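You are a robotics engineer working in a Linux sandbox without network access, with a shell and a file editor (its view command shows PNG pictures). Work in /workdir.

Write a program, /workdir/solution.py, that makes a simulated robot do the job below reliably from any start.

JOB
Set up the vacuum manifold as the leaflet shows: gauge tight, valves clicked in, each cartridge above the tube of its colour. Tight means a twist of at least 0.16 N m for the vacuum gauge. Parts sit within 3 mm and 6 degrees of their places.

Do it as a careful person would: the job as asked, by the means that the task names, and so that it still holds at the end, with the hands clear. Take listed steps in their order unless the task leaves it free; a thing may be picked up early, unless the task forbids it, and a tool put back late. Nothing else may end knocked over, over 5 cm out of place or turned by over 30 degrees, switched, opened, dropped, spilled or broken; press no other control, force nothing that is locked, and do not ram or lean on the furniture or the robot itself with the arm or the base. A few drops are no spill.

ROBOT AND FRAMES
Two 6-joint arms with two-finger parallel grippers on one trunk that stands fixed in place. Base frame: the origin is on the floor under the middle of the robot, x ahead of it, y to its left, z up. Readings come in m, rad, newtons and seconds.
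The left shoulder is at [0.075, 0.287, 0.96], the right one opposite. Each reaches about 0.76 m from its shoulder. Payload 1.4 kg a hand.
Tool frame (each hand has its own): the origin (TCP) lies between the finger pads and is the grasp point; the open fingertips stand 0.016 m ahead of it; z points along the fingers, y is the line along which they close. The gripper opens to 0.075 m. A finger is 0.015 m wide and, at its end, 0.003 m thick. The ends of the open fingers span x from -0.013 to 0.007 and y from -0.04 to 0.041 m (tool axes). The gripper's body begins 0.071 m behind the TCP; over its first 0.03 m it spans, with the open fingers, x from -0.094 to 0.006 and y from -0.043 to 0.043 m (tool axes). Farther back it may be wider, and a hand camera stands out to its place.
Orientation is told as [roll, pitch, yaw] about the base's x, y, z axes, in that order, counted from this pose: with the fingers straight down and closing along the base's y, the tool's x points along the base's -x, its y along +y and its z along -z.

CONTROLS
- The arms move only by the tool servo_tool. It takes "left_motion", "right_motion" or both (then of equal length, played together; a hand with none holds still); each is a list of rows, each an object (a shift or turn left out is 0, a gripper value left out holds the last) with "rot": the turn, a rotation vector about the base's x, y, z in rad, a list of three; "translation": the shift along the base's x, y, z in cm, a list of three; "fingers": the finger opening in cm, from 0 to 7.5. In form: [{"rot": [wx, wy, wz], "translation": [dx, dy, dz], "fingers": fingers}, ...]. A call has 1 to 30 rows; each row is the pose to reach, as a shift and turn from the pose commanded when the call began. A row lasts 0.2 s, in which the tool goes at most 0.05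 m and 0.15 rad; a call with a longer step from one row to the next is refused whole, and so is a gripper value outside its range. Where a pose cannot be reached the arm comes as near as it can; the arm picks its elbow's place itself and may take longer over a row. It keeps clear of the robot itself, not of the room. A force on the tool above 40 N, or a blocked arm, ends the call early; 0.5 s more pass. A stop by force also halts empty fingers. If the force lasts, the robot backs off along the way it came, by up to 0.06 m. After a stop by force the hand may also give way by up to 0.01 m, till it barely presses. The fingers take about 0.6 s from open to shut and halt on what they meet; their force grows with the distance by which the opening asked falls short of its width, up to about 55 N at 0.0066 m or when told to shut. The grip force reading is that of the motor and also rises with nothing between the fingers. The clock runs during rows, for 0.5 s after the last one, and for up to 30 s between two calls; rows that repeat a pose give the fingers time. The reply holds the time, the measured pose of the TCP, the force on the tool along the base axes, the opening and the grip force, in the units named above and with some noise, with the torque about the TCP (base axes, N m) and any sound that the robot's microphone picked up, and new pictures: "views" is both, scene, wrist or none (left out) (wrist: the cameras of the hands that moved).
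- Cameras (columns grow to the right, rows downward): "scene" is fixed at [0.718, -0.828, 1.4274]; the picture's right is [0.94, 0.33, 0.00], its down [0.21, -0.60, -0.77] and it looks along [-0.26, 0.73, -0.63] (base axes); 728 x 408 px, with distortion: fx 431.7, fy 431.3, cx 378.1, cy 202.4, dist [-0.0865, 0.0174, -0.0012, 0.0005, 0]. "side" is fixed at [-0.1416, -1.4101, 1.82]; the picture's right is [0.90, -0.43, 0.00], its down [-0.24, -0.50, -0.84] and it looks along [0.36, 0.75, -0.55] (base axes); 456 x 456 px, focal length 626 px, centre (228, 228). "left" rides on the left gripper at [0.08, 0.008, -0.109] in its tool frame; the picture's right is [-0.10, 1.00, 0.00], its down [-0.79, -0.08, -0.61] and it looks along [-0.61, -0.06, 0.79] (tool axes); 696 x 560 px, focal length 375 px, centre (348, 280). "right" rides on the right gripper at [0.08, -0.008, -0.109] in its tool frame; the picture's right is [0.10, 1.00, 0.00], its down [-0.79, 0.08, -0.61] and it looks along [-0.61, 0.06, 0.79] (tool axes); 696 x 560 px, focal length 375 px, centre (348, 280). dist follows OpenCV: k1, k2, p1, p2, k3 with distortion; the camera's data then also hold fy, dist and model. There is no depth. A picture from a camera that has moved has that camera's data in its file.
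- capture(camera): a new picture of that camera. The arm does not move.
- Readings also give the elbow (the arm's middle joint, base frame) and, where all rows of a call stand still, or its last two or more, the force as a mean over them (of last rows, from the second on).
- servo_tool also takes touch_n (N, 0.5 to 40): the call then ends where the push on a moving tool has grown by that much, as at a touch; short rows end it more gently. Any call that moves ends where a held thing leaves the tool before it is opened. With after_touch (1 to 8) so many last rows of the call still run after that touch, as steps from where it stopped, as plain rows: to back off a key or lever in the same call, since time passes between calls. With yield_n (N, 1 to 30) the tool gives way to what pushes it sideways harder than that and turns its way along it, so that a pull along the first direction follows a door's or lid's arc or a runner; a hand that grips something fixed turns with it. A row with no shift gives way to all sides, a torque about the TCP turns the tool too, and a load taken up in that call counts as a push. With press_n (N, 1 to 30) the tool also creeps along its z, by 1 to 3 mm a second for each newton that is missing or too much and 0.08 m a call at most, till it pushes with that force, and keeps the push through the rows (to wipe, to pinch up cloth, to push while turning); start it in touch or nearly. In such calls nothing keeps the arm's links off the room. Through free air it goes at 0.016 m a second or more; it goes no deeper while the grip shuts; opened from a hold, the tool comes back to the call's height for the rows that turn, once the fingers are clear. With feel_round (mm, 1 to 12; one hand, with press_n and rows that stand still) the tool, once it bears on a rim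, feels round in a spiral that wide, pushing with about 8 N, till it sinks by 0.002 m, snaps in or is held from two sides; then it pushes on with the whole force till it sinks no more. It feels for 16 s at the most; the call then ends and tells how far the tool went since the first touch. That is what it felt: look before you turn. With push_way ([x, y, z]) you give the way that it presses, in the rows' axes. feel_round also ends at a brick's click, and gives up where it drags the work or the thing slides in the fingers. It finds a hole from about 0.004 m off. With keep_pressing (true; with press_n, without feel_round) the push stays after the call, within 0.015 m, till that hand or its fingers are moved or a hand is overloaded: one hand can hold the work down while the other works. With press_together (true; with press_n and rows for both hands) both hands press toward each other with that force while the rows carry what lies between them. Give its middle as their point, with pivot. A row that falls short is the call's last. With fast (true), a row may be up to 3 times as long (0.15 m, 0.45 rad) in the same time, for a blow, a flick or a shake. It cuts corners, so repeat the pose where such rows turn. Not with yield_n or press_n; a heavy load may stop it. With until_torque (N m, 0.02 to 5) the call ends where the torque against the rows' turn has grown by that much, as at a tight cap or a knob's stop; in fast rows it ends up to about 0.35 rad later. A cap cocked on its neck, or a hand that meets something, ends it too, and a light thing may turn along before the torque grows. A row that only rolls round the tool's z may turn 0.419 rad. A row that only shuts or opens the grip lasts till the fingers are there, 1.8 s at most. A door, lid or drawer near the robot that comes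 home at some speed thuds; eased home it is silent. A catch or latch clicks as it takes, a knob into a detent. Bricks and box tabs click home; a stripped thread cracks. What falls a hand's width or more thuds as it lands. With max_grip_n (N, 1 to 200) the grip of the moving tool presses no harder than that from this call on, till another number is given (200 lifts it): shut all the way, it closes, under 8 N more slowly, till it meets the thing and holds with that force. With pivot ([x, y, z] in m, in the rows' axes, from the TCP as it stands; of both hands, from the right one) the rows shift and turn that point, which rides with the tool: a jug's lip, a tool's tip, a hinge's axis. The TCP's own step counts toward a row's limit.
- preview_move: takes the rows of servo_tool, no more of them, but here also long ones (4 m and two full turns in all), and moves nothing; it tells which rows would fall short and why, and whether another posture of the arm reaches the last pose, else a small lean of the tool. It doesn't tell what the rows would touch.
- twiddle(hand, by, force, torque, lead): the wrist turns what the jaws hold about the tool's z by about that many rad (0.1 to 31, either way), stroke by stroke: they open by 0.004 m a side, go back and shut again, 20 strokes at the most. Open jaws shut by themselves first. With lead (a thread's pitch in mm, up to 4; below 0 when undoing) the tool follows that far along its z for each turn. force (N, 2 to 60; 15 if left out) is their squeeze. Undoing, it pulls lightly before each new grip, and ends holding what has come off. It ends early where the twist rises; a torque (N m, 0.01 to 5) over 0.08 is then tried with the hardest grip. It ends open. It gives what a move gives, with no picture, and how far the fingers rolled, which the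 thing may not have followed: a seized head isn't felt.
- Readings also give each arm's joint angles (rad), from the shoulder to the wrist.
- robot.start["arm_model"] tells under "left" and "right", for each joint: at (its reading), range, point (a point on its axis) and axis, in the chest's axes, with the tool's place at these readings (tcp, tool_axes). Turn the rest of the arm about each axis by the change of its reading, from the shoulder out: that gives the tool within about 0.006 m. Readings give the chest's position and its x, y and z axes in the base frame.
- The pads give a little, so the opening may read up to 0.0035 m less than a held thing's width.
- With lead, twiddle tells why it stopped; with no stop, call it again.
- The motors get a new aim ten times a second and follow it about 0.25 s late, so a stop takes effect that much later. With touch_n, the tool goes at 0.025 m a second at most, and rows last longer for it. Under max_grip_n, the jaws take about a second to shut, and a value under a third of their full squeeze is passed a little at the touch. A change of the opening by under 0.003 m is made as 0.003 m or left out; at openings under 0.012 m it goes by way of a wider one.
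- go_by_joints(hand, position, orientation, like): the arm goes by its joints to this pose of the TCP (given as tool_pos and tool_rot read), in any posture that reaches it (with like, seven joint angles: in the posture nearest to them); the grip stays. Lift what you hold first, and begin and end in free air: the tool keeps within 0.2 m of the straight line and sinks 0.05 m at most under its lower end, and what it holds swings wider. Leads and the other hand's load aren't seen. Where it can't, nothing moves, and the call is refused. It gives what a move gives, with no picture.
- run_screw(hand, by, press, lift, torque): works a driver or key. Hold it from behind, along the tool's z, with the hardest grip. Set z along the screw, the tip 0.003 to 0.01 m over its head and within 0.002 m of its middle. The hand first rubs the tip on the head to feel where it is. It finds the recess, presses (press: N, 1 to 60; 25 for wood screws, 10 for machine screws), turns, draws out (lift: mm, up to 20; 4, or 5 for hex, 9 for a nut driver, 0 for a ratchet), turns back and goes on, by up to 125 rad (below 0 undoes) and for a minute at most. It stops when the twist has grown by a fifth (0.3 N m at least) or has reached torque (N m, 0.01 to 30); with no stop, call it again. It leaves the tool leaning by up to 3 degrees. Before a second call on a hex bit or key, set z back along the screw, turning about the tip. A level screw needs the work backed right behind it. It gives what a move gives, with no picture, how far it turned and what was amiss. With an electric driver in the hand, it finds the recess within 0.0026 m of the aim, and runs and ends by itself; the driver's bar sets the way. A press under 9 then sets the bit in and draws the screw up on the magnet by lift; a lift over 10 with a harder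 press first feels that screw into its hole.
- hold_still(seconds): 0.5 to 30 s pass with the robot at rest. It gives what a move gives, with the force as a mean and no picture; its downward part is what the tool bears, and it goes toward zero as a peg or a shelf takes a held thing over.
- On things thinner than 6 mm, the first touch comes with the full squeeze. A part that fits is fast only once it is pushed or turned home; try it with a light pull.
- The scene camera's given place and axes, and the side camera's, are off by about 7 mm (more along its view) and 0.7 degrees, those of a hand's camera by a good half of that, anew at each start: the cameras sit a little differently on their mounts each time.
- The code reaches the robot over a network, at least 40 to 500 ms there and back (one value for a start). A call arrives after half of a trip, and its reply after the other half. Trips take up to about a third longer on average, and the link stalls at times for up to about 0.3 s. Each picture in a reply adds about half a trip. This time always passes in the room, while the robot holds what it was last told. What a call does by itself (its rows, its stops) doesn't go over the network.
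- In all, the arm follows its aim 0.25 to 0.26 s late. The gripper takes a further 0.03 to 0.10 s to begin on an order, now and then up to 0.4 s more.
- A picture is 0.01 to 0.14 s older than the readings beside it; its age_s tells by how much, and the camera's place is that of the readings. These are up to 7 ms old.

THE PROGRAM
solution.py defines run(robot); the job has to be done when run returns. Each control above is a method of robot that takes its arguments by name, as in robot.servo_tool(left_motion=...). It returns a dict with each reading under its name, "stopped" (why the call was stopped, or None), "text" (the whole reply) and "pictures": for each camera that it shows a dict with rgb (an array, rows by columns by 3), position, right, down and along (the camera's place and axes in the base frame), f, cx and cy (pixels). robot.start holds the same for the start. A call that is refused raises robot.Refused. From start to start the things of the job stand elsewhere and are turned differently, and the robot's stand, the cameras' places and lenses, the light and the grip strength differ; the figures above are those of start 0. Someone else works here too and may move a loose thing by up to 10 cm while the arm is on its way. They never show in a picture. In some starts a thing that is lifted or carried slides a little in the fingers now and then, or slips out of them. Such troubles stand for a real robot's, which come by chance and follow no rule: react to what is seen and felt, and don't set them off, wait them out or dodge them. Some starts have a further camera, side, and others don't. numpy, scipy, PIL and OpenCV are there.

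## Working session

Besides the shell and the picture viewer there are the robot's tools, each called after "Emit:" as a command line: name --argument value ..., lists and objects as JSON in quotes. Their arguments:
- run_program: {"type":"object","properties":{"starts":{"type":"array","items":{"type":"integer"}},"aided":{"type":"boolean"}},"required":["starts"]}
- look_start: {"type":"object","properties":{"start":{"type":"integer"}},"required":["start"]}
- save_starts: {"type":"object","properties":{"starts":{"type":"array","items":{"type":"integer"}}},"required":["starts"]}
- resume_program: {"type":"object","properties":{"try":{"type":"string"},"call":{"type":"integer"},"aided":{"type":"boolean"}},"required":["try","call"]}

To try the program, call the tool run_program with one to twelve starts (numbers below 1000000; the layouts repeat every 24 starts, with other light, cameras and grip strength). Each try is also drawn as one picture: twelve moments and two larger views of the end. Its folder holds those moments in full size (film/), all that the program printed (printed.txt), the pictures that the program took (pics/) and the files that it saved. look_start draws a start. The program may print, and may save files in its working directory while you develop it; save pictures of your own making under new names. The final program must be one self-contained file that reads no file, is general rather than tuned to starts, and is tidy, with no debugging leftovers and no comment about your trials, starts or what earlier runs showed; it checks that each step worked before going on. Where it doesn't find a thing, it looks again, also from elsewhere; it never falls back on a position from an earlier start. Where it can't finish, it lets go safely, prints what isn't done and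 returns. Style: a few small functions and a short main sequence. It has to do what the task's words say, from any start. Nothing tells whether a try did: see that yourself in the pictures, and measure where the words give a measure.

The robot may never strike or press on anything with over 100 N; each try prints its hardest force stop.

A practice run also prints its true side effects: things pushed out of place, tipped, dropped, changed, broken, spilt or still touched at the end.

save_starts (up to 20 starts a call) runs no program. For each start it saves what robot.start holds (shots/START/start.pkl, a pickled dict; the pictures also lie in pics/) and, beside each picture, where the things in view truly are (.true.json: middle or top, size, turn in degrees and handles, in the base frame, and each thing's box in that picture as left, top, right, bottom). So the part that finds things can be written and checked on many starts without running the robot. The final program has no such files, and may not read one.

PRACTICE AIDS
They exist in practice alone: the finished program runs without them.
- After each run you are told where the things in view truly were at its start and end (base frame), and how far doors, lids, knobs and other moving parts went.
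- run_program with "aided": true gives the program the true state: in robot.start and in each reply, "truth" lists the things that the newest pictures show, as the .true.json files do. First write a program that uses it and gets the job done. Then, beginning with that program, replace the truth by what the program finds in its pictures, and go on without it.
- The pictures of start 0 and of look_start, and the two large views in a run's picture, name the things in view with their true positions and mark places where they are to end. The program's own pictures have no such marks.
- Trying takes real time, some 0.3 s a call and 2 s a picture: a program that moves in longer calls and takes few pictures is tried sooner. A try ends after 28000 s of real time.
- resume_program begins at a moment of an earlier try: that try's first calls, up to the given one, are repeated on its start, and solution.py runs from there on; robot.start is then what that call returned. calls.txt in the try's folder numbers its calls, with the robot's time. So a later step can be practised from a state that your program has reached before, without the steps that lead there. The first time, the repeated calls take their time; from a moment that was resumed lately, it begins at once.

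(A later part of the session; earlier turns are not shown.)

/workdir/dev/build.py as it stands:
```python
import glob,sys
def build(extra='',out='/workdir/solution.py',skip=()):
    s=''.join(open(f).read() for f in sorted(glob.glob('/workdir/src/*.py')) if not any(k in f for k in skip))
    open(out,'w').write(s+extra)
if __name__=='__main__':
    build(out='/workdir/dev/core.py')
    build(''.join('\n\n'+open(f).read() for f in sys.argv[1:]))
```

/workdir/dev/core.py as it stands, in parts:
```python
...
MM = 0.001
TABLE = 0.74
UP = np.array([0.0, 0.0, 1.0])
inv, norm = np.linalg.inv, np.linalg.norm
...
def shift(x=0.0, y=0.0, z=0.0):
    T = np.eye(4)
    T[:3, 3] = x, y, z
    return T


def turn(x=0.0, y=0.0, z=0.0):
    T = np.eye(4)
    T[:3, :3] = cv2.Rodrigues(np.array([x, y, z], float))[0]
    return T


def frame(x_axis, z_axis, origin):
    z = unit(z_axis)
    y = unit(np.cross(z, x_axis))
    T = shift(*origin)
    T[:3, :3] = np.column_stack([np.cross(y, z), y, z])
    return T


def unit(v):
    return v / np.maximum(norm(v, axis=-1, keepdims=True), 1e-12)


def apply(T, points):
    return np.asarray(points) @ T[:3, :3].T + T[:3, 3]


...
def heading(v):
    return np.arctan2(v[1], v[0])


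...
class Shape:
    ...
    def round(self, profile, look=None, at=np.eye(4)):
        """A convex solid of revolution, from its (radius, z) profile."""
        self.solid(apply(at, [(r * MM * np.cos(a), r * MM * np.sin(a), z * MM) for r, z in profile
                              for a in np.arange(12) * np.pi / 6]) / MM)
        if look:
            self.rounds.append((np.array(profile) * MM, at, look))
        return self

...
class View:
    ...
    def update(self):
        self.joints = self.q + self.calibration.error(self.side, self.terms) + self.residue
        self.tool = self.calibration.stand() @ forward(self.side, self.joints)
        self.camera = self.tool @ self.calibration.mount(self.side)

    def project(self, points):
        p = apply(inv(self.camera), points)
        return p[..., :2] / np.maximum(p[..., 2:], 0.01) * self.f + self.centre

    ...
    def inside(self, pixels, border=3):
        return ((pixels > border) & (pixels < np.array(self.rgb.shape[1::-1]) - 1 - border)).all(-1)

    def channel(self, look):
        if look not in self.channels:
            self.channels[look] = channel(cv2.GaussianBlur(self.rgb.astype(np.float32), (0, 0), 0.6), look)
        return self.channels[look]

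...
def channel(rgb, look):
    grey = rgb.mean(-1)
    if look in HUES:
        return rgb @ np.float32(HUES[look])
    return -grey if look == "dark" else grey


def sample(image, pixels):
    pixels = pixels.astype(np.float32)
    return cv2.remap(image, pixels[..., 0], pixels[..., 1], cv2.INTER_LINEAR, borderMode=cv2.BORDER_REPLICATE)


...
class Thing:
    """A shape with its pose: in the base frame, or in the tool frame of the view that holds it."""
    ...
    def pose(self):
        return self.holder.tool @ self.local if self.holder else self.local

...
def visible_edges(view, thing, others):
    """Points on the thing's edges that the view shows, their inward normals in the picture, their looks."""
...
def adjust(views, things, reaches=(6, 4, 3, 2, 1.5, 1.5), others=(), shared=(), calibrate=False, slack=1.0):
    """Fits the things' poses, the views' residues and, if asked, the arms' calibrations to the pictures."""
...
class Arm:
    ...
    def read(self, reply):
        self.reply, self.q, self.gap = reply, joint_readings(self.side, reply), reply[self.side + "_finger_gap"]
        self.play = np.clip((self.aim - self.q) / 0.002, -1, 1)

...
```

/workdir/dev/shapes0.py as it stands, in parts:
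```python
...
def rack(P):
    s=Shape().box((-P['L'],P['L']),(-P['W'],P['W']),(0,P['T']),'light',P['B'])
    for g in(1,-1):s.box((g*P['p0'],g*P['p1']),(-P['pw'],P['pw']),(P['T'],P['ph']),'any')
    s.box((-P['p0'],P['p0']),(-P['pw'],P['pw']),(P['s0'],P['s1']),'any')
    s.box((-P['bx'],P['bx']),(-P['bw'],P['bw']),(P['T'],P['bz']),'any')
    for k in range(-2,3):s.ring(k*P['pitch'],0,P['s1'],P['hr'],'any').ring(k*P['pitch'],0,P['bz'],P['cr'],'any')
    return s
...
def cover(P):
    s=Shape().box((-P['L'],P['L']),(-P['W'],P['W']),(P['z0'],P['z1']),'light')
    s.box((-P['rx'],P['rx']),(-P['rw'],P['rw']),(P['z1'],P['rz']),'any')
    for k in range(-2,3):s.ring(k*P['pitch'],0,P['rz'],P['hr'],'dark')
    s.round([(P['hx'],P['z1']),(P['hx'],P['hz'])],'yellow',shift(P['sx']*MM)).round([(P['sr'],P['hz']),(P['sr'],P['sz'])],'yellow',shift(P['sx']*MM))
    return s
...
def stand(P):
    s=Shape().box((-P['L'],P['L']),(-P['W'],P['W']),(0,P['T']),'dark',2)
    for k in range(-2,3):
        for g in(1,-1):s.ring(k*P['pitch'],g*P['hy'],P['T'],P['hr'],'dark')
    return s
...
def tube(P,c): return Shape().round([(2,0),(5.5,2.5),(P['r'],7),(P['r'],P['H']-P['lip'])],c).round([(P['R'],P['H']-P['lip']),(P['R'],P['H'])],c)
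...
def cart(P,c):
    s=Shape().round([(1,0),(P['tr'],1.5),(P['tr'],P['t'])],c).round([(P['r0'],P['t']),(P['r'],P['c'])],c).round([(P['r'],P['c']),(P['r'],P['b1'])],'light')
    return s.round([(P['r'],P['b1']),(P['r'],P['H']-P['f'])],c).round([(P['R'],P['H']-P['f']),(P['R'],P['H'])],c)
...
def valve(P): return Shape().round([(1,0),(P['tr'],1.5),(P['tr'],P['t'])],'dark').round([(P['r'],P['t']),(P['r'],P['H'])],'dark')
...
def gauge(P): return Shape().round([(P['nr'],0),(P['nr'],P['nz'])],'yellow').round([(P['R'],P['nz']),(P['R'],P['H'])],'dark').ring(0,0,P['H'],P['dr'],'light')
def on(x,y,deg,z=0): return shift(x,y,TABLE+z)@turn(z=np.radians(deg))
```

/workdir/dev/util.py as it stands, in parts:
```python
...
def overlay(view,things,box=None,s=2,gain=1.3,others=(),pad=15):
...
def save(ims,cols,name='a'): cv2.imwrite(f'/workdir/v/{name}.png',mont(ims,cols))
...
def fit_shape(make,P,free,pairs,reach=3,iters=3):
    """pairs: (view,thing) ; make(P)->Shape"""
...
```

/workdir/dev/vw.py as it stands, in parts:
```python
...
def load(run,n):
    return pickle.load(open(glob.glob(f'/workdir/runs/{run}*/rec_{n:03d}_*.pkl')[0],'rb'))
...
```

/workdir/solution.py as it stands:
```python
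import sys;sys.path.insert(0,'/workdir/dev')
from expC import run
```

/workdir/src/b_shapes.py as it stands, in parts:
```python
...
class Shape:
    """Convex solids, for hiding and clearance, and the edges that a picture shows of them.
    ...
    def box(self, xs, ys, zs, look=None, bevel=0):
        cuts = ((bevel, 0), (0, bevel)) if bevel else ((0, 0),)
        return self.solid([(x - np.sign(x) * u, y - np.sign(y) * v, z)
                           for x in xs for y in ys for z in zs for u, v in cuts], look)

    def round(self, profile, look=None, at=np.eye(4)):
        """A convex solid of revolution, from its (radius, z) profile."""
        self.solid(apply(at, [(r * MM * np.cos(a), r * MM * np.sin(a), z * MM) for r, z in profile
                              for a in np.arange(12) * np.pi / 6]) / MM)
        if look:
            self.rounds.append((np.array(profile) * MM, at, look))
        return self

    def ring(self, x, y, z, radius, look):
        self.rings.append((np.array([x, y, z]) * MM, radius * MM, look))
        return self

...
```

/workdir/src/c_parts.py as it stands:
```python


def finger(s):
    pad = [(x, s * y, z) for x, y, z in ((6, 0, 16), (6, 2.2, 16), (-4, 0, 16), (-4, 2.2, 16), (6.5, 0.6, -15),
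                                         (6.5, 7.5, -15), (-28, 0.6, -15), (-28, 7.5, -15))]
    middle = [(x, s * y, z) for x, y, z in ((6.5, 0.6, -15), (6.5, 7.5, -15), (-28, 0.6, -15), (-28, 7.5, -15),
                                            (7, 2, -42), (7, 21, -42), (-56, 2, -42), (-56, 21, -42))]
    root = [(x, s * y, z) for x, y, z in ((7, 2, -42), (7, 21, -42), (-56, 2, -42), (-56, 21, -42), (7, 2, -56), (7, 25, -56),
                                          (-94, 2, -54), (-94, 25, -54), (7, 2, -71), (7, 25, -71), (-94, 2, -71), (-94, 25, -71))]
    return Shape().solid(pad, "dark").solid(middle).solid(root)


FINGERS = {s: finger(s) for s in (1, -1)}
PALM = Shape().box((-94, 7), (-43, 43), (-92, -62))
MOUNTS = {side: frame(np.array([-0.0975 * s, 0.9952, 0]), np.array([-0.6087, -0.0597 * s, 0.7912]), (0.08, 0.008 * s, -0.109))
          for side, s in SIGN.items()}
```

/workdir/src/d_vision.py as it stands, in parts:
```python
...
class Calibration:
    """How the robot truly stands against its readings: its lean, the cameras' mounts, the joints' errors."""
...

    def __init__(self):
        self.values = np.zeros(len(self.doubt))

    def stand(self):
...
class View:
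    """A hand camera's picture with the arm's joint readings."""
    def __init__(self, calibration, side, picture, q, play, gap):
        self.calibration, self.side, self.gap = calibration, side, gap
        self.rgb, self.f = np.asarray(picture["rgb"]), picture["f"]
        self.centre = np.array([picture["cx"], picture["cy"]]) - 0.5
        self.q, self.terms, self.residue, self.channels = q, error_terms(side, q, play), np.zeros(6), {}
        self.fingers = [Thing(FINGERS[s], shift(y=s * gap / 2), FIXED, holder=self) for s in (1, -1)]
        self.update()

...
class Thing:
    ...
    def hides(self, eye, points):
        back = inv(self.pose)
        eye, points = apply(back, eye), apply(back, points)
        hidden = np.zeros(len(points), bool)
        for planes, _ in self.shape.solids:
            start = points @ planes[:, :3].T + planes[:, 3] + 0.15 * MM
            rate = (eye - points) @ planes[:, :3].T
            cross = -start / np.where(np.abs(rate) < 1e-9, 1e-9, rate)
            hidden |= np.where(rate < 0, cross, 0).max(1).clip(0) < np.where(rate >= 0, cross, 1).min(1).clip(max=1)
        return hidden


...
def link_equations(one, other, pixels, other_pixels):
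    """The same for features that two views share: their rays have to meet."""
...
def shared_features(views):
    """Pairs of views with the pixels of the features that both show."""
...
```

```bash
cd /workdir/dev; cat > geo7.py <<'E'
from shapes0 import *
cal,V,sh,allt,PR,PC,PS,PT,PG,PV,PK,PU=pickle.load(open('/tmp/geo6.pkl','rb'))
T=allt[:4]
PR.update(L=120.5,W=38,ph=92,T=4.5,s1=52,s0=46,p0=90.5,p1=98.5,pw=16,B=6);PC.update(L=135,W=52.5,rz=51,rx=80,rw=13,sx=110,z1=34,z0=26);PS.update(L=105,W=75,T=20,hy=52,hr=2.5)
T[0].shape=rack(PR);T[1].shape=cover(PC);T[2].shape=stand(PS)
for t in T:t.local=on(t.local[0,3],t.local[1,3],np.degrees(heading(t.local[:3,0])));t.doubt=UPRIGHT*[1,1,.1,.1,.1,1]
T[1].doubt=UPRIGHT*[1,1,20,1,1,1]
adjust(V,T,(2,1.5,1.5),shared=sh[:300],calibrate=True)
print([t.pose[2,3] for t in T],[t.match for t in T]);print(cal.values.reshape(-1,6)*1000)
for v in V:v.q=v.q+v.residue;v.residue=v.residue*0
old=cal.stand();cal.values[5]=-0.0145;cal.values[0]=0.003;D=cal.stand()@inv(old)
for v in V:v.update()
for t in T:t.local=D@t.local
def near(t,n=24,d=0.36):
    c=[(len(visible_edges(v,t,T)[0])/norm(v.camera[:3,3]-t.pose[:3,3])**.5,i) for i,v in enumerate(V) if norm(v.camera[:3,3]-t.pose[:3,3])<d]
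    return [(V[i],t) for k,i in sorted(c)[::-1][:n] if k>0]
def lying(x,y,z,deg,tilt,L):
    a=np.radians(deg);t=np.radians(tilt);ax=np.array([np.cos(a)*np.sin(t),np.sin(a)*np.sin(t),np.cos(t)])
    return frame(UP,ax,np.array([x,y,z])-ax*L/2)
PK.update(tr=2.3,t=10,r0=5.5,c=14.3,r=7.1,b1=30.3,H=73,R=9,f=1.5);PU.update(r=7.7,R=8,H=78,lip=1);PV.update(tr=2.4,t=9,r=6.8,H=31);PG.update(nz=12.3,R=17.8,H=30,dr=16.3)
def pick(shape,x,y,z,deg,tilt,L):
    t=Thing(shape,lying(x,y,z,deg,tilt,L),LOOSE*[.3,.3,.1,.5,.3,.01]);adjust([v for v,_ in near(t,8)],[t],(5,3,2,1.5),others=T,slack=.01);return t
K={c:pick(cart(PK,c),x,y,.748,d+270,88,.073) for c,x,y,d in(('red',.452,-.46,-20),('yellow',.615,-.321,68),('green',.339,-.234,109),('blue',.589,-.218,165),('purple',.373,-.335,-28))}
W=[pick(valve(PV),x,y,.747,d+180,90,.031) for x,y,d in((.609,-.42,141),(.37,-.288,-24),(.531,-.414,163))]
U={c:Thing(tube(PU,c),on(x,y,0,.004),UPRIGHT*[1,1,1,20,20,.01]) for c,x,y in(('red',.496,-.339),('yellow',.497,-.219),('green',.495,-.379),('blue',.496,-.259),('purple',.496,-.299))}
G=Thing(gauge(PG),on(.675,.284,0),UPRIGHT*[1,1,1,1,1,.01])
allt=T+list(K.values())+W+list(U.values())+[G]
adjust(V,list(U.values())+[G],(6,4,3,2),others=T,slack=.01)
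for it in range(2):
    r=(2.5,1.5)[it]
    fit_shape(gauge,PG,'nr nz R H dr'.split(),near(G,12,.45),r,2)
    fit_shape(valve,PV,'tr t r'.split(),sum([near(t,8) for t in W],[]),r,2)
    for t in W:t.shape=valve(PV)
    for c in('green','purple'):fit_shape(lambda P:cart(P,c),PK,'tr t r0 c r b1 R f'.split(),near(K[c],10),r,2)
    for c in('red','blue'):fit_shape(lambda P:tube(P,c),PU,'r R H lip'.split(),near(U[c],10),r,2)
    for c in K:K[c].shape=cart(PK,c);U[c].shape=tube(PU,c)
    for t in allt[4:]:adjust([v for v,_ in near(t,12,.45)],[t],(2,1.5),others=T,slack=.01)
fit_shape(cover,PC,'z0 z1 hr hz hx sr sz'.split(),near(T[1]),1.5,2)
fit_shape(tank,PT,'fx fy fr fz nx0 nx1 nx2 nz nr nr2'.split(),near(T[3]),1.5,2)
for t in allt:print(t.pose[:3,3],t.pose[:3,2],round(t.match,2),t.seen)
ims=[]
for t in (K['purple'],K['green'],K['yellow'],W[1],U['red'],G):ims+=[overlay(v,[t],s=440,others=T,pad=6) for v,_ in near(t,2,.45)]
save(ims,4)
for v in V:v.channels={}
pickle.dump((cal,V,sh,allt,PR,PC,PS,PT,PG,PV,PK,PU),open('/tmp/geo7.pkl','wb'))
E
time OMP_NUM_THREADS=1 python3 geo7.py 2>&1 | tail -75
```

```text
[np.float64(0.7400044555389047), np.float64(0.741763593472651), np.float64(0.7400248432102319), np.float64(0.7399706532513596)] [np.float64(0.6605456453305352), np.float64(0.932213113823014), np.float64(0.8024581105498516), np.float64(0.8906919162377959)]
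[[  0.0001   0.0003   0.9796   2.9647 -20.7183   0.0001]
 [  2.8448   4.1197  -9.0584  -1.3016  -1.1427   3.0795]
 [-20.274   18.7526  -0.0531 -45.8605   0.4219  48.3373]
 [  0.       0.5269  -0.1831   2.5156   8.3744  -0.5485]
 [ -2.4529  -0.449   -0.3187  -0.2261  -0.6921  -0.7908]
 [  1.0306   2.5405   3.9737   1.0309  -1.2741   5.7879]
 [ 16.9012  15.2668  -3.4517 -89.262    1.8772 -27.8933]
 [  0.       0.6732   0.6618  -0.275    7.606    1.4692]
 [ -1.8173  -0.3674  -0.3076  -0.8404  -0.3358  -0.276 ]]
{'nr': 8.48, 'nz': 13.86, 'R': 17.81, 'H': 30.25, 'dr': 16.32} med 0.26 692
{'tr': 2.35, 't': 9.16, 'r': 6.76} med 0.24 613
{'tr': 2.26, 't': 10.54, 'r0': 5.49, 'c': 14.45, 'r': 6.97, 'b1': 30.53, 'R': 8.63, 'f': 2.26} med 0.36 752
{'tr': 2.28, 't': 10.15, 'r0': 5.51, 'c': 14.62, 'r': 7.0, 'b1': 30.57, 'R': 9.03, 'f': 1.87} med 0.36 1051
{'r': 7.92, 'R': 7.99, 'H': 78.03, 'lip': 0.95} med 0.35 753
{'r': 7.71, 'R': 7.97, 'H': 78.01, 'lip': 0.94} med 0.39 638
{'nr': 8.3, 'nz': 13.93, 'R': 17.79, 'H': 30.27, 'dr': 16.31} med 0.17 679
{'tr': 2.36, 't': 9.2, 'r': 6.76} med 0.22 590
{'tr': 2.25, 't': 10.78, 'r0': 5.55, 'c': 14.76, 'r': 6.96, 'b1': 30.79, 'R': 8.8, 'f': 2.23} med 0.35 732
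{'tr': 2.27, 't': 10.26, 'r0': 5.47, 'c': 14.74, 'r': 6.98, 'b1': 30.68, 'R': 8.94, 'f': 1.99} med 0.32 1008
{'r': 7.93, 'R': 7.98, 'H': 78.01, 'lip': 1.06} med 0.35 748
{'r': 7.66, 'R': 7.94, 'H': 78.07, 'lip': 1.13} med 0.35 615
{'z0': 26.53, 'z1': 33.86, 'hr': 2.56, 'hz': 42.08, 'hx': 7.9, 'sr': 3.83, 'sz': 50.68} med 0.24 5467
{'fx': 116.27, 'fy': 33.58, 'fr': 9.4, 'fz': 3.09, 'nx0': 130.28, 'nx1': 142.2, 'nx2': 160.21, 'nz': 41.65, 'nr': 10.74, 'nr2': 3.68} med 0.4 1499
[ 0.3892 -0.046   0.74  ] [ 0.     -0.0002  1.    ] 0.66 3812
[0.4515 0.2706 0.7418] [-0.0002 -0.0024  1.    ] 0.93 6123
[ 0.4964 -0.3022  0.74  ] [-0.     -0.0002  1.    ] 0.8 8625
[ 0.5092 -0.0025  0.74  ] [ 0.     -0.0002  1.    ] 0.89 3856
[ 0.4646 -0.4298  0.7481] [-0.3384 -0.9409  0.0127] 0.81 703
[ 0.5819 -0.3102  0.7483] [ 0.9203 -0.3904  0.0241] 0.91 1088
[ 0.3048 -0.2494  0.7485] [0.9413 0.3373 0.0158] 0.85 918
[ 0.5793 -0.2554  0.7476] [0.2895 0.9565 0.0346] 0.74 785
[ 0.3897 -0.3067  0.7475] [-0.4567 -0.8889  0.0345] 0.85 1232
[ 0.5972 -0.4129  0.7473] [ 0.7834 -0.6212 -0.0208] 0.76 395
[ 0.3843 -0.2978  0.7471] [-0.9114  0.4115  0.0055] 0.95 514
[ 0.5155 -0.4093  0.7476] [ 0.9643 -0.2647  0.009 ] 0.28 172
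[ 0.4955 -0.3423  0.7441] [ 0.0122 -0.0038  0.9999] 0.92 790
[ 0.4967 -0.2218  0.7446] [ 0.0049 -0.007   1.    ] 0.88 676
[ 0.496  -0.3827  0.7438] [ 0.0048 -0.0004  1.    ] 0.79 631
[ 0.4965 -0.2618  0.7441] [ 0.0064 -0.007   1.    ] 0.78 762
[ 0.4961 -0.302   0.7441] [ 0.0082 -0.0061  0.9999] 0.71 792
[0.6745 0.2827 0.7419] [-0.0004 -0.0003  1.    ] 0.81 794
real	0m32.951s
user	0m31.951s
sys	0m0.960s
```

View /workdir/v/a.png

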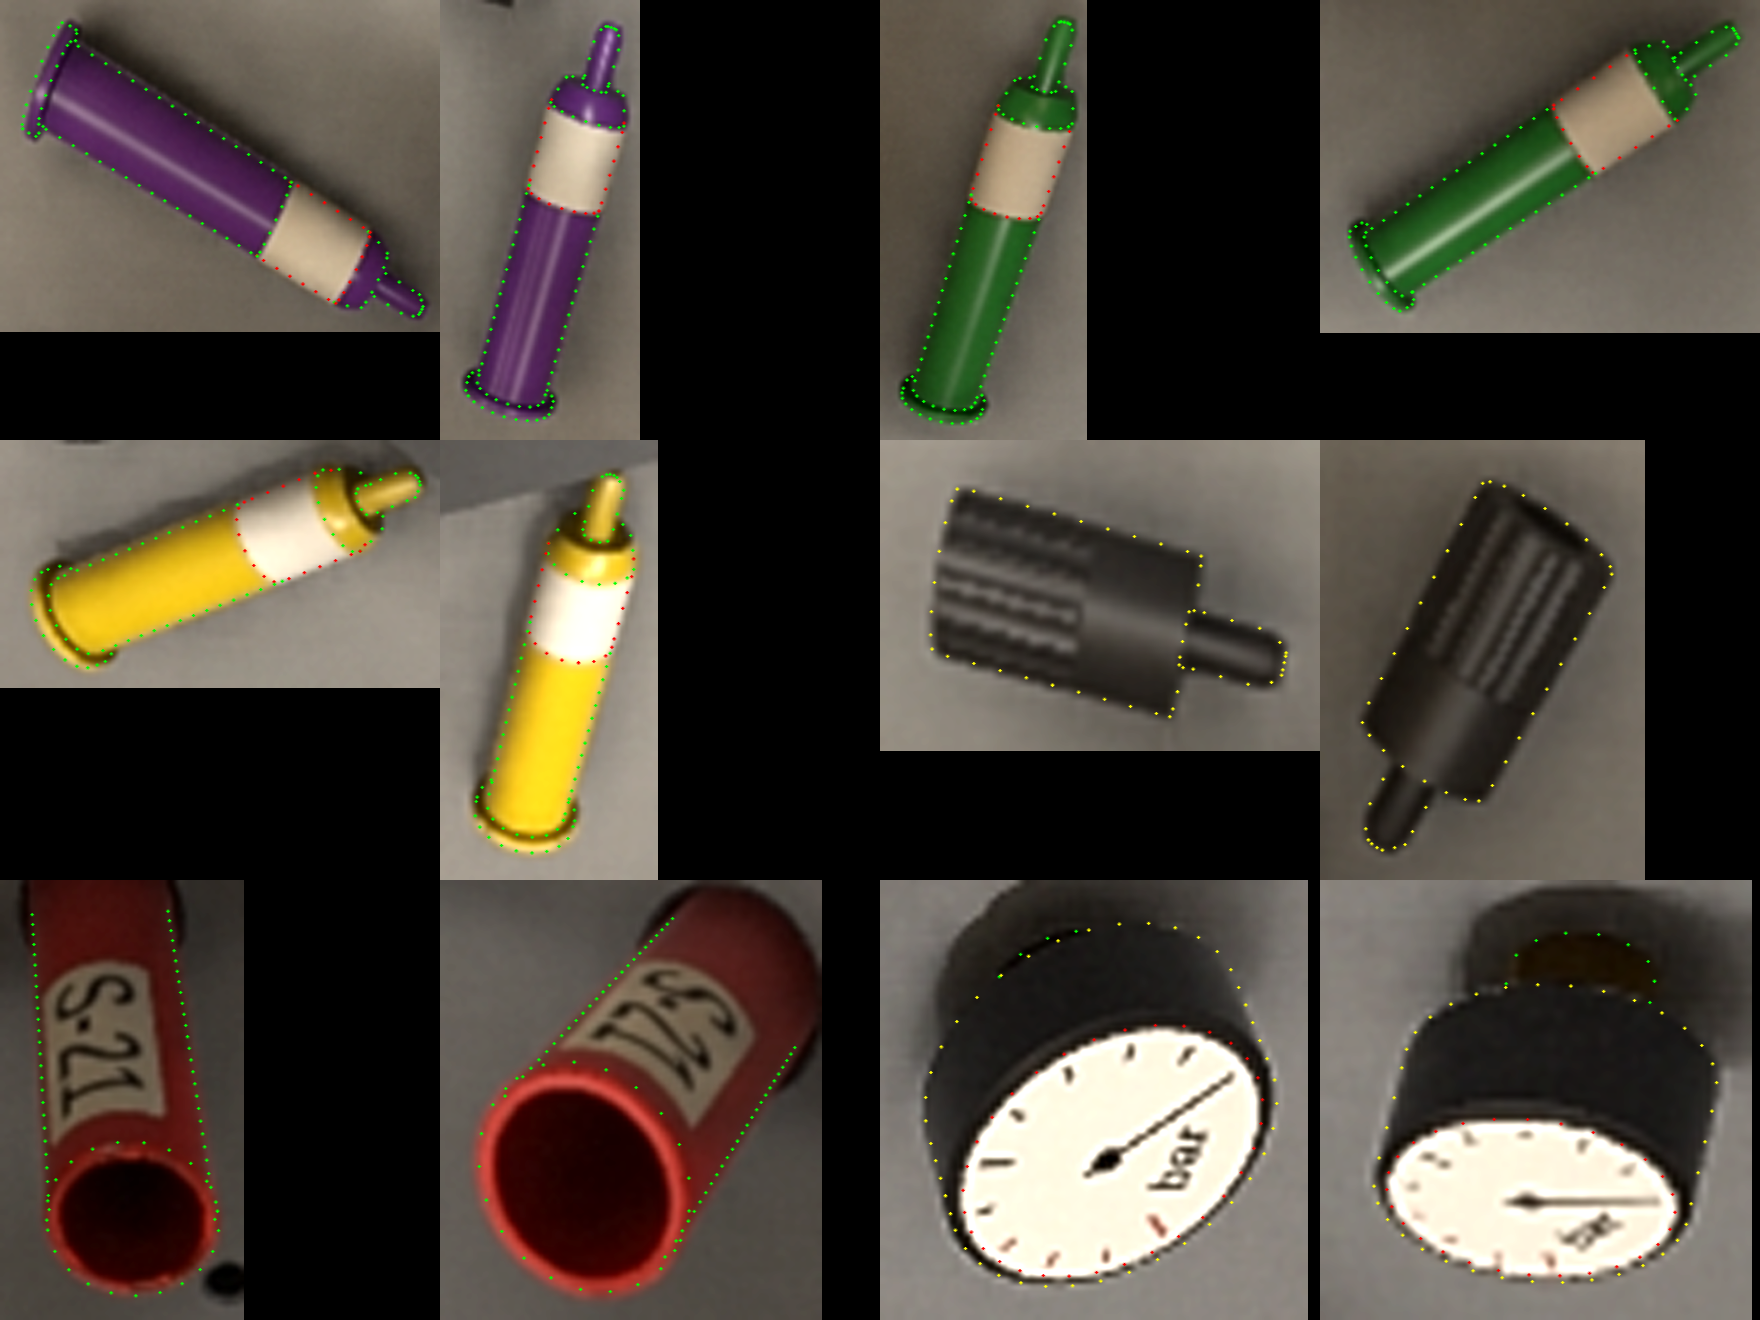

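```bash
cd /workdir/dev; cat > t.py <<'E'
from shapes0 import *
cal,V,sh,allt,PR,PC,PS,PT,PG,PV,PK,PU=pickle.load(open('/tmp/geo7.pkl','rb'))
t=allt[3]
# rectify planes y=+-48.5 and x=+-131, average gradients over views
def ortho(O,A,B,na,nb,res=.0004):
    P=apply(t.pose,O+np.arange(na)[None,:,None]*res*np.array(A)+np.arange(nb)[:,None,None]*res*np.array(B))
    acc=np.zeros((nb,na));w=np.zeros((nb,na))+1e-6;n=t.pose[:3,:3]@np.cross(A,B)
    for v in V:
        d=v.camera[:3,3]-P[nb//2,na//2]
        if norm(d)>.42 or abs(unit(d)@n)<.35:continue
        u=v.project(P);k=v.inside(u)*(sample(v.free,u)>0)
        g=np.log(sample(v.channel('light'),u)+10);m=np.hypot(*np.gradient(cv2.GaussianBlur(g,(0,0),1)))
        acc+=k*np.minimum(m,.015);w+=k
    return cv2.cvtColor(np.clip(acc/w*22000,0,255).astype(np.uint8),cv2.COLOR_GRAY2BGR)
ims=[]
for y in(-.0485,.0485):
    im=ortho(np.array([-.16,y,.16]),[1,0,0],[0,0,-1],800,420)
    for z in range(0,160,10):cv2.putText(im,str(z),(0,int((160-z)/.4)+4),0,.4,(0,255,255))
    for x in range(-150,160,20):cv2.putText(im,'|'+str(x),(int((160+x)/.4)-2,12),0,.4,(0,255,255))
    ims.append(im)
for z in(.1,.104,.108,.011):
    im=ortho(np.array([-.16,.08,z]),[1,0,0],[0,-1,0],800,400)
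    for y in range(-70,80,10):cv2.putText(im,'-'+str(abs(y)),(0,int((80-y)/.4)+4),0,.4,(0,255,255))
    for x in range(-150,160,20):cv2.putText(im,'|'+str(x),(int((160+x)/.4)-2,12),0,.4,(0,255,255))
    ims.append(im)
save(ims,2)
E
python3 t.py
```

```text
(no output)
```

View /workdir/v/a.png

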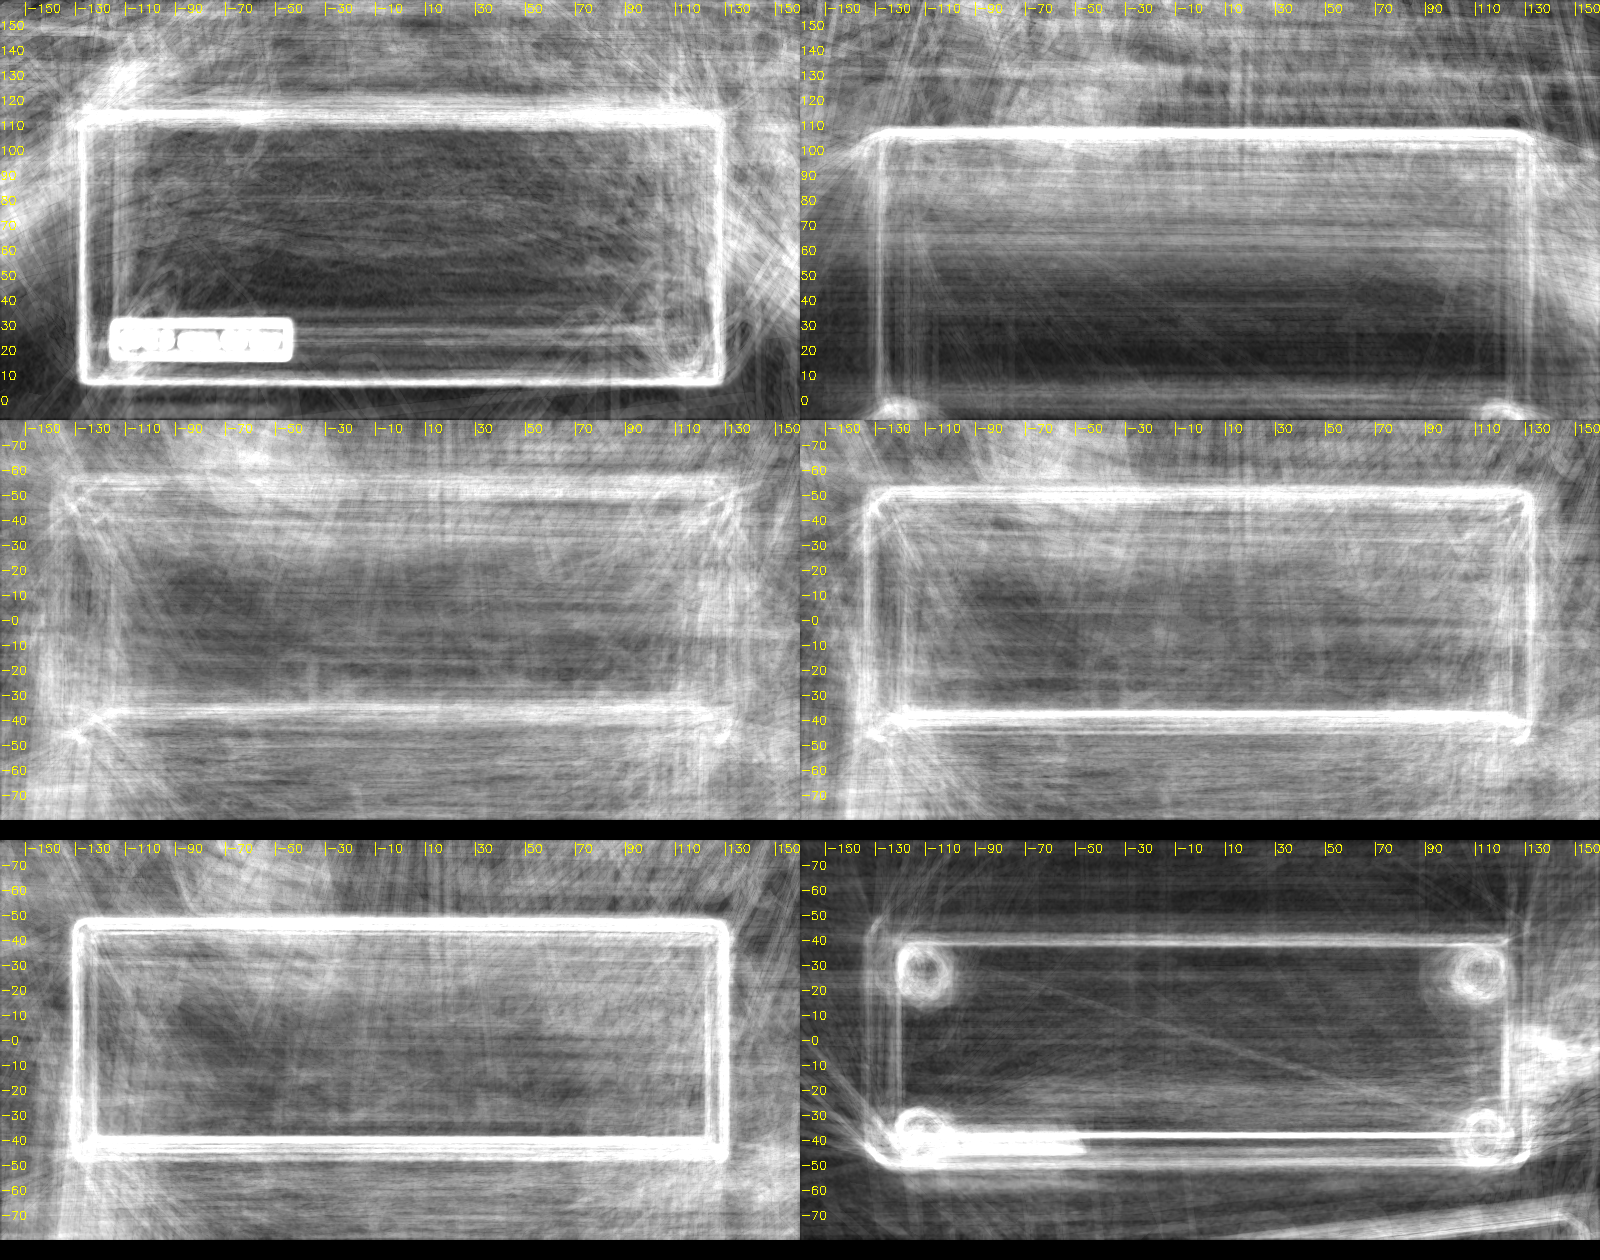

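```bash
cd /workdir; python3 - <<'E'
s=open('src/b_shapes.py').read()
s=s.replace('''    def __init__(self):
        self.solids, self.lines, self.rounds, self.rings = [], [], [], []
''','''    def __init__(self, name="", clear=False):
        self.name, self.clear, self.solids, self.lines, self.rounds, self.rings = name, clear, [], [], [], []
''')
s=s.replace('''    def round(self''','''    def wires(self, xs, ys, zs):
        """The edges of a box of glass."""
        self.lines += [(a, b, np.vstack([np.eye(3), -np.eye(3), faces]), "any")
                       for a, b, faces, _ in Shape().box(xs, ys, zs, "any").lines]
        return self

    def round(self''')
open('src/b_shapes.py','w').write(s)
s=open('src/c_parts.py').read()
s+='''COLOURS = ("red", "yellow", "green", "blue", "purple")
PLACES = np.arange(-60, 61, 30)


def tank_shape():
    tank, nozzle = Shape("tank", clear=True), shift(z=41.7 * MM) @ turn(y=np.pi / 2)
    tank.box((-130, 130), (-47.5, 47.5), (0, 11)).box((-116, -43), (-47.7, -47.5), (16, 31), "yellow")
    tank.wires((-130, 130), (-47.5, 47.5), (5, 109)).wires((-122, 122), (-39.5, 39.5), (11, 109))
    for s in (1, -1):
        tank.box((-130, 130), (s * 39.5, s * 47.5), (0, 109)).box((s * 122, s * 130), (-47.5, 47.5), (0, 109))
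        tank.ring(s * 116.2, 33.6, 3, 9.4, "dark").ring(s * 116.2, -33.6, 3, 9.4, "dark")
    return tank.round([(10.8, 130), (10.8, 142)], "red", nozzle).round([(3.7, 142), (3.7, 160)], "red", nozzle)


def rack_shape():
    rack = Shape("rack").box((-120.5, 120.5), (-38, 38), (0, 4.5), "light", bevel=6)
    rack.box((-90.5, 90.5), (-16, 16), (46, 52), "any").box((-85.5, 85.5), (-15, 15), (4.5, 10.5))
    rack.box((90.5, 98.5), (-16, 16), (4.5, 92), "any").box((-98.5, -90.5), (-16, 16), (4.5, 92), "any")
    for x in PLACES:
        rack.ring(x, 0, 52, 8.3, "any")
    return rack


def cover_shape():
    cover, stud = Shape("cover").box((-135, 135), (-52.5, 52.5), (26, 34), "light"), shift(110 * MM)
    cover.box((-80, 80), (-13, 13), (34, 51), "any").box((-120, 120), (-37.5, 37.5), (0, 26))
    for x in PLACES:
        cover.ring(x, 0, 51, 2.55, "dark")
    return cover.round([(7.9, 34), (7.9, 42)], "yellow", stud).round([(3.9, 42), (3.9, 50.5)], "yellow", stud)


def stand_shape():
    stand = Shape("stand").box((-105, 105), (-75, 75), (0, 20), "dark", bevel=2)
    for x, y in STAND_HOLES:
        stand.ring(x, y, 20, 2.5, "dark")
    return stand


def tube_shape(colour):
    return Shape(colour + " tube").round([(3, 0), (6, 2.5), (7.9, 7), (8, 78)], colour)


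def cartridge_shape(colour):
    cartridge = Shape(colour + " cartridge").round([(1, 0), (2.2, 1.5), (2.3, 10)], colour)
    cartridge.round([(5.5, 10.3), (7, 14.6)], colour).round([(7, 14.6), (7, 30.6)], "light")
    return cartridge.round([(7, 30.6), (7, 71)], colour).round([(9, 71), (9, 73)], colour)


STAND_HOLES = list(itertools.product(range(-80, 81, 40), (-52, 52)))
TANK, RACK, COVER, STAND = tank_shape(), rack_shape(), cover_shape(), stand_shape()
TUBES, CARTRIDGES = [tube_shape(c) for c in COLOURS], [cartridge_shape(c) for c in COLOURS]
VALVE = Shape("valve").round([(1, 0), (2.2, 1.5), (2.35, 9)], "dark").round([(6.8, 9.1), (6.8, 31)], "dark")
GAUGE = (Shape("gauge").round([(8.4, 0), (8.4, 14)], "yellow").round([(17.8, 14), (17.8, 30)], "dark")
         .ring(0, 0, 30, 16.3, "light"))
'''
open('src/c_parts.py','w').write(s)
s=open('src/d_vision.py').read()
s=s.replace("for planes, _ in self.shape.solids:\n            start","for planes, _ in () if self.shape.clear else self.shape.solids:\n            start")
open('src/d_vision.py','w').write(s)
E
python3 dev/build.py; cd dev; cat > data.py <<'E'
from util import *
import json,time,os
def load(k):
    f=sorted(glob.glob(f'/workdir/runs/*_start{k}/survey.pkl'))[-1]
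    cal=Calibration()
    return cal,[View(cal,d['side'],d['pic'],d['q'],d['play'],d['gap']) for d in pickle.load(open(f,'rb'))]
def truth(k):
    T={}
    for f in glob.glob(f'/workdir/shots/{k%24}/pics/*.true.json'):
        for t in json.load(open(f))['things']:T[(t['name'],*t['centre'])]=t
    return list(T.values())
E
cat > t.py <<'E'
from data import *
for k in range(4):
    cal,V=load(k);t0=time.process_time()
    sh=shared_features(V);t1=time.process_time()
    adjust(V,[],(40,20,10,5,3,2,1.5),shared=sh,calibrate=True)
    print(k,len(sh),sum(len(s[2]) for s in sh),t1-t0,time.process_time()-t1,np.median(np.abs(np.concatenate([link_equations(*s)[1] for s in sh]))))
    print((cal.values.reshape(-1,6)[[1,2,5,6]]*1000).round(0))
    pickle.dump((cal,V,sh),open(f'/tmp/c{k}.pkl','wb'))
E
OMP_NUM_THREADS=1 python3 t.py
```

```text
0 60 1280 6.081124557 2.008294746 0.1823227838179871
[[  3.   4.  -9.  -6.   1.   3.]
 [-20.  11. -10. -31.  -1.  49.]
 [  1.   2.   4.  -2.   0.   6.]
 [ 18.   3.   7. -91.   1. -27.]]
1 66 1152 9.661329616 3.171216718 0.2765935395057787
[[ -3.   4.  -7.  -5.  -0.   1.]
 [-21.   0.  -5.  -4.  -5.  49.]
 [ -2.   5.  -3.  -3.  -2.   2.]
 [ 12.   9. -12. -40. -19. -10.]]
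2 75 1383 6.7378490840000005 2.665194610999997 0.2361928270797678
[[  5.  -3.  -4.   5.  -7.  -9.]
 [ 41.  -9.   6. -57. -32.  15.]
 [  6.   0.  -5.  -6.   1.  -0.]
 [-63.  12.   8.  73. -28.  13.]]
3 42 792 5.429796945 1.964128223000003 0.24231036355362195
[[  3.  -0.   3. -10.  -1.   9.]
 [ -9.   8.   3.   9.  32. -26.]
 [ -3.   3.   2.  -5.  -3.  -8.]
 [ 16.  10.  -7. -23.  -1.  -3.]]
```

```bash
cd /workdir; cat > src/d_vision2.py <<'E'


# ---------------------------------------------------------------- searching the table

GRID = 1.5 * MM
BENCH = np.array([[0.2, -0.6], [0.76, 0.6]])


def slopes(views, look, z, area):
    """The mean gradient of a channel over the level plane z, as the views show it."""
    x, y = np.meshgrid(*(np.arange(a, b, GRID) for a, b in area.T), indexing="ij")
    points = np.dstack([x, y, np.full_like(x, z)])
    total, weight = np.zeros((2, *x.shape), np.float32), np.full(x.shape, 0.5, np.float32)
    for view in views:
        pixels = view.project(points)
        sight = view.camera[:3, 3] - points
        shown = view.inside(pixels) * sample(view.free, pixels) * (sight[..., 2] / norm(sight, axis=-1)).clip(0) ** 2
        if shown.any():
            value, level = (cv2.GaussianBlur(sample(view.channel(k), pixels), (0, 0), 0.8) for k in (look, "light"))
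            slope = np.array(np.gradient(value)) / (level + 20)
            total += shown * slope / np.hypot(np.hypot(*slope), 0.04)
            weight += shown
    return total / weight


def proposals(views, shape, rest, area, count):
    """The likeliest poses of a shape that lies like rest, shifted and turned on the table."""
    edges = [(apply(rest, p), unit(np.broadcast_to(o, p.shape) @ rest[:3, :2].T[:, :].T @ np.eye(2)) if False else
              unit((np.broadcast_to(o, p.shape) @ rest[:3, :3].T)[:, :2]), look)
             for p, _, o, look in shape.edges(apply(inv(rest), rest[:3, 3] + UP * 9), 2 * MM) if look != "any" and len(p)]
    points, out = (np.vstack([edge[k] for edge in edges]) for k in (0, 1))
    looks = np.array([look for p, _, look in edges for _ in p])
    z = np.median(points[:, 2])
    level = np.abs(points[:, 2] - z) < 6 * MM
    points, out, looks = points[level, :2], out[level], looks[level]
    maps = {look: slopes(views, look, z, area) for look in set(looks)}
    half = int(norm(points, axis=1).max() / GRID) + 2
    best = yaws = np.zeros_like(maps[looks[0]][0])
    for yaw in np.linspace(0, 2 * np.pi, max(36, 3 * half), endpoint=False):
        R, score = turn(z=yaw)[:2, :2], 0
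        cells = (points @ R.T / GRID).round().astype(int) + half
        for look, axis in itertools.product(maps, (0, 1)):
            kernel = np.zeros((2 * half + 1, 2 * half + 1), np.float32)
            np.add.at(kernel, tuple(cells[looks == look].T), -(out[looks == look] @ R.T)[:, axis] / len(cells))
            score = score + cv2.filter2D(maps[look][axis], -1, kernel, borderType=cv2.BORDER_CONSTANT)
        yaws, best = np.where(score > best, yaw, yaws), np.maximum(score, best)
    peaks = np.argwhere((best == cv2.dilate(best, np.ones((11, 11)))) & (best > 0.08))
    peaks = sorted(map(tuple, peaks), key=lambda cell: -best[cell])[:count]
    return [(best[cell], shift(*(area[0] + GRID * np.array(cell))) @ turn(z=yaws[cell])) for cell in peaks]
E
python3 dev/build.py; cd dev; cat > t.py <<'E'
from data import *
flat=shift(z=TABLE)
def lying(L,r):return shift(-L/2,0,TABLE+r)@turn(y=np.pi/2)
for k in range(4):
    cal,V,sh=pickle.load(open(f'/tmp/c{k}.pkl','rb'));tr=truth(k)
    print(k,[(t['name'][-5:],t['centre'][:2],t['yaw']) for t in tr if t['name'][-4:] in('rack','over')])
    for s in(COVER,RACK,STAND,TANK):
        t0=time.process_time();P=proposals(V,s,flat,BENCH,3)
        print(s.name,round(time.process_time()-t0,1),[(round(float(a),2),T[:2,3].round(3).tolist(),round(np.degrees(heading(T[:3,0])))) for a,T in P])
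E
OMP_NUM_THREADS=1 python3 t.py
```

```text
0 [(' rack', [0.39, -0.043], -83.0), ('cover', [0.453, 0.272], 175.0)]
cover 16.7 [(0.72, [0.458, 0.278], 175), (0.53, [0.426, 0.281], -5), (0.53, [0.485, 0.276], 175)]
rack 12.1 [(0.68, [0.401, -0.037], 99), (0.48, [0.398, -0.015], 99), (0.48, [0.406, -0.064], 99)]
stand 12.1 [(0.22, [0.278, 0.386], -90), (0.21, [0.504, -0.279], -88), (0.2, [0.506, -0.297], 91)]
tank 12.1 [(0.61, [0.516, 0.008], -89), (0.4, [0.466, -0.192], -119), (0.39, [0.402, -0.331], 145)]
1 [(' rack', [0.326, 0.049], -83.0), ('cover', [0.531, 0.324], -78.0)]
cover 18.7 [(0.83, [0.527, 0.332], -77), (0.54, [0.533, 0.308], 103), (0.54, [0.522, 0.353], 103)]
rack 12.4 [(0.66, [0.329, 0.052], 97), (0.5, [0.326, 0.078], 97), (0.47, [0.335, 0.011], 97)]
stand 12.5 [(0.24, [0.45, -0.282], -88), (0.22, [0.454, -0.331], 91), (0.21, [0.554, 0.298], -77)]
tank 13.7 [(0.74, [0.462, 0.008], -89), (0.42, [0.452, 0.239], -86), (0.41, [0.53, 0.009], -89)]
2 [(' rack', [0.343, 0.085], -86.0), ('cover', [0.495, 0.45], -152.0)]
cover 23.6 [(0.68, [0.51, 0.424], -154), (0.46, [0.54, 0.44], 26), (0.45, [0.482, 0.411], 26)]
rack 25.8 [(0.76, [0.341, 0.07], 91), (0.53, [0.34, 0.104], 91), (0.49, [0.281, 0.07], 87)]
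stand 28.4 [(0.2, [0.407, -0.253], -77), (0.19, [0.402, -0.234], 103), (0.18, [0.412, -0.286], -79)]
tank 28.3 [(0.64, [0.456, 0.078], -93), (0.4, [0.45, -0.151], 90), (0.37, [0.444, -0.199], 11)]
3 [(' rack', [0.396, 0.06], -85.0), ('cover', [0.504, 0.416], -170.0)]
cover 37.1 [(0.64, [0.496, 0.426], -169), (0.42, [0.462, 0.418], 11), (0.41, [0.526, 0.43], -169)]
rack 18.7 [(0.71, [0.394, 0.068], 96), (0.53, [0.396, 0.043], 96), (0.52, [0.392, 0.092], 96)]
stand 27.8 [(0.2, [0.596, -0.261], 88), (0.19, [0.52, -0.237], 90), (0.19, [0.283, 0.43], 101)]
tank 28.7 [(0.6, [0.506, 0.06], 91), (0.41, [0.574, 0.058], -89), (0.38, [0.508, -0.172], -90)]
```

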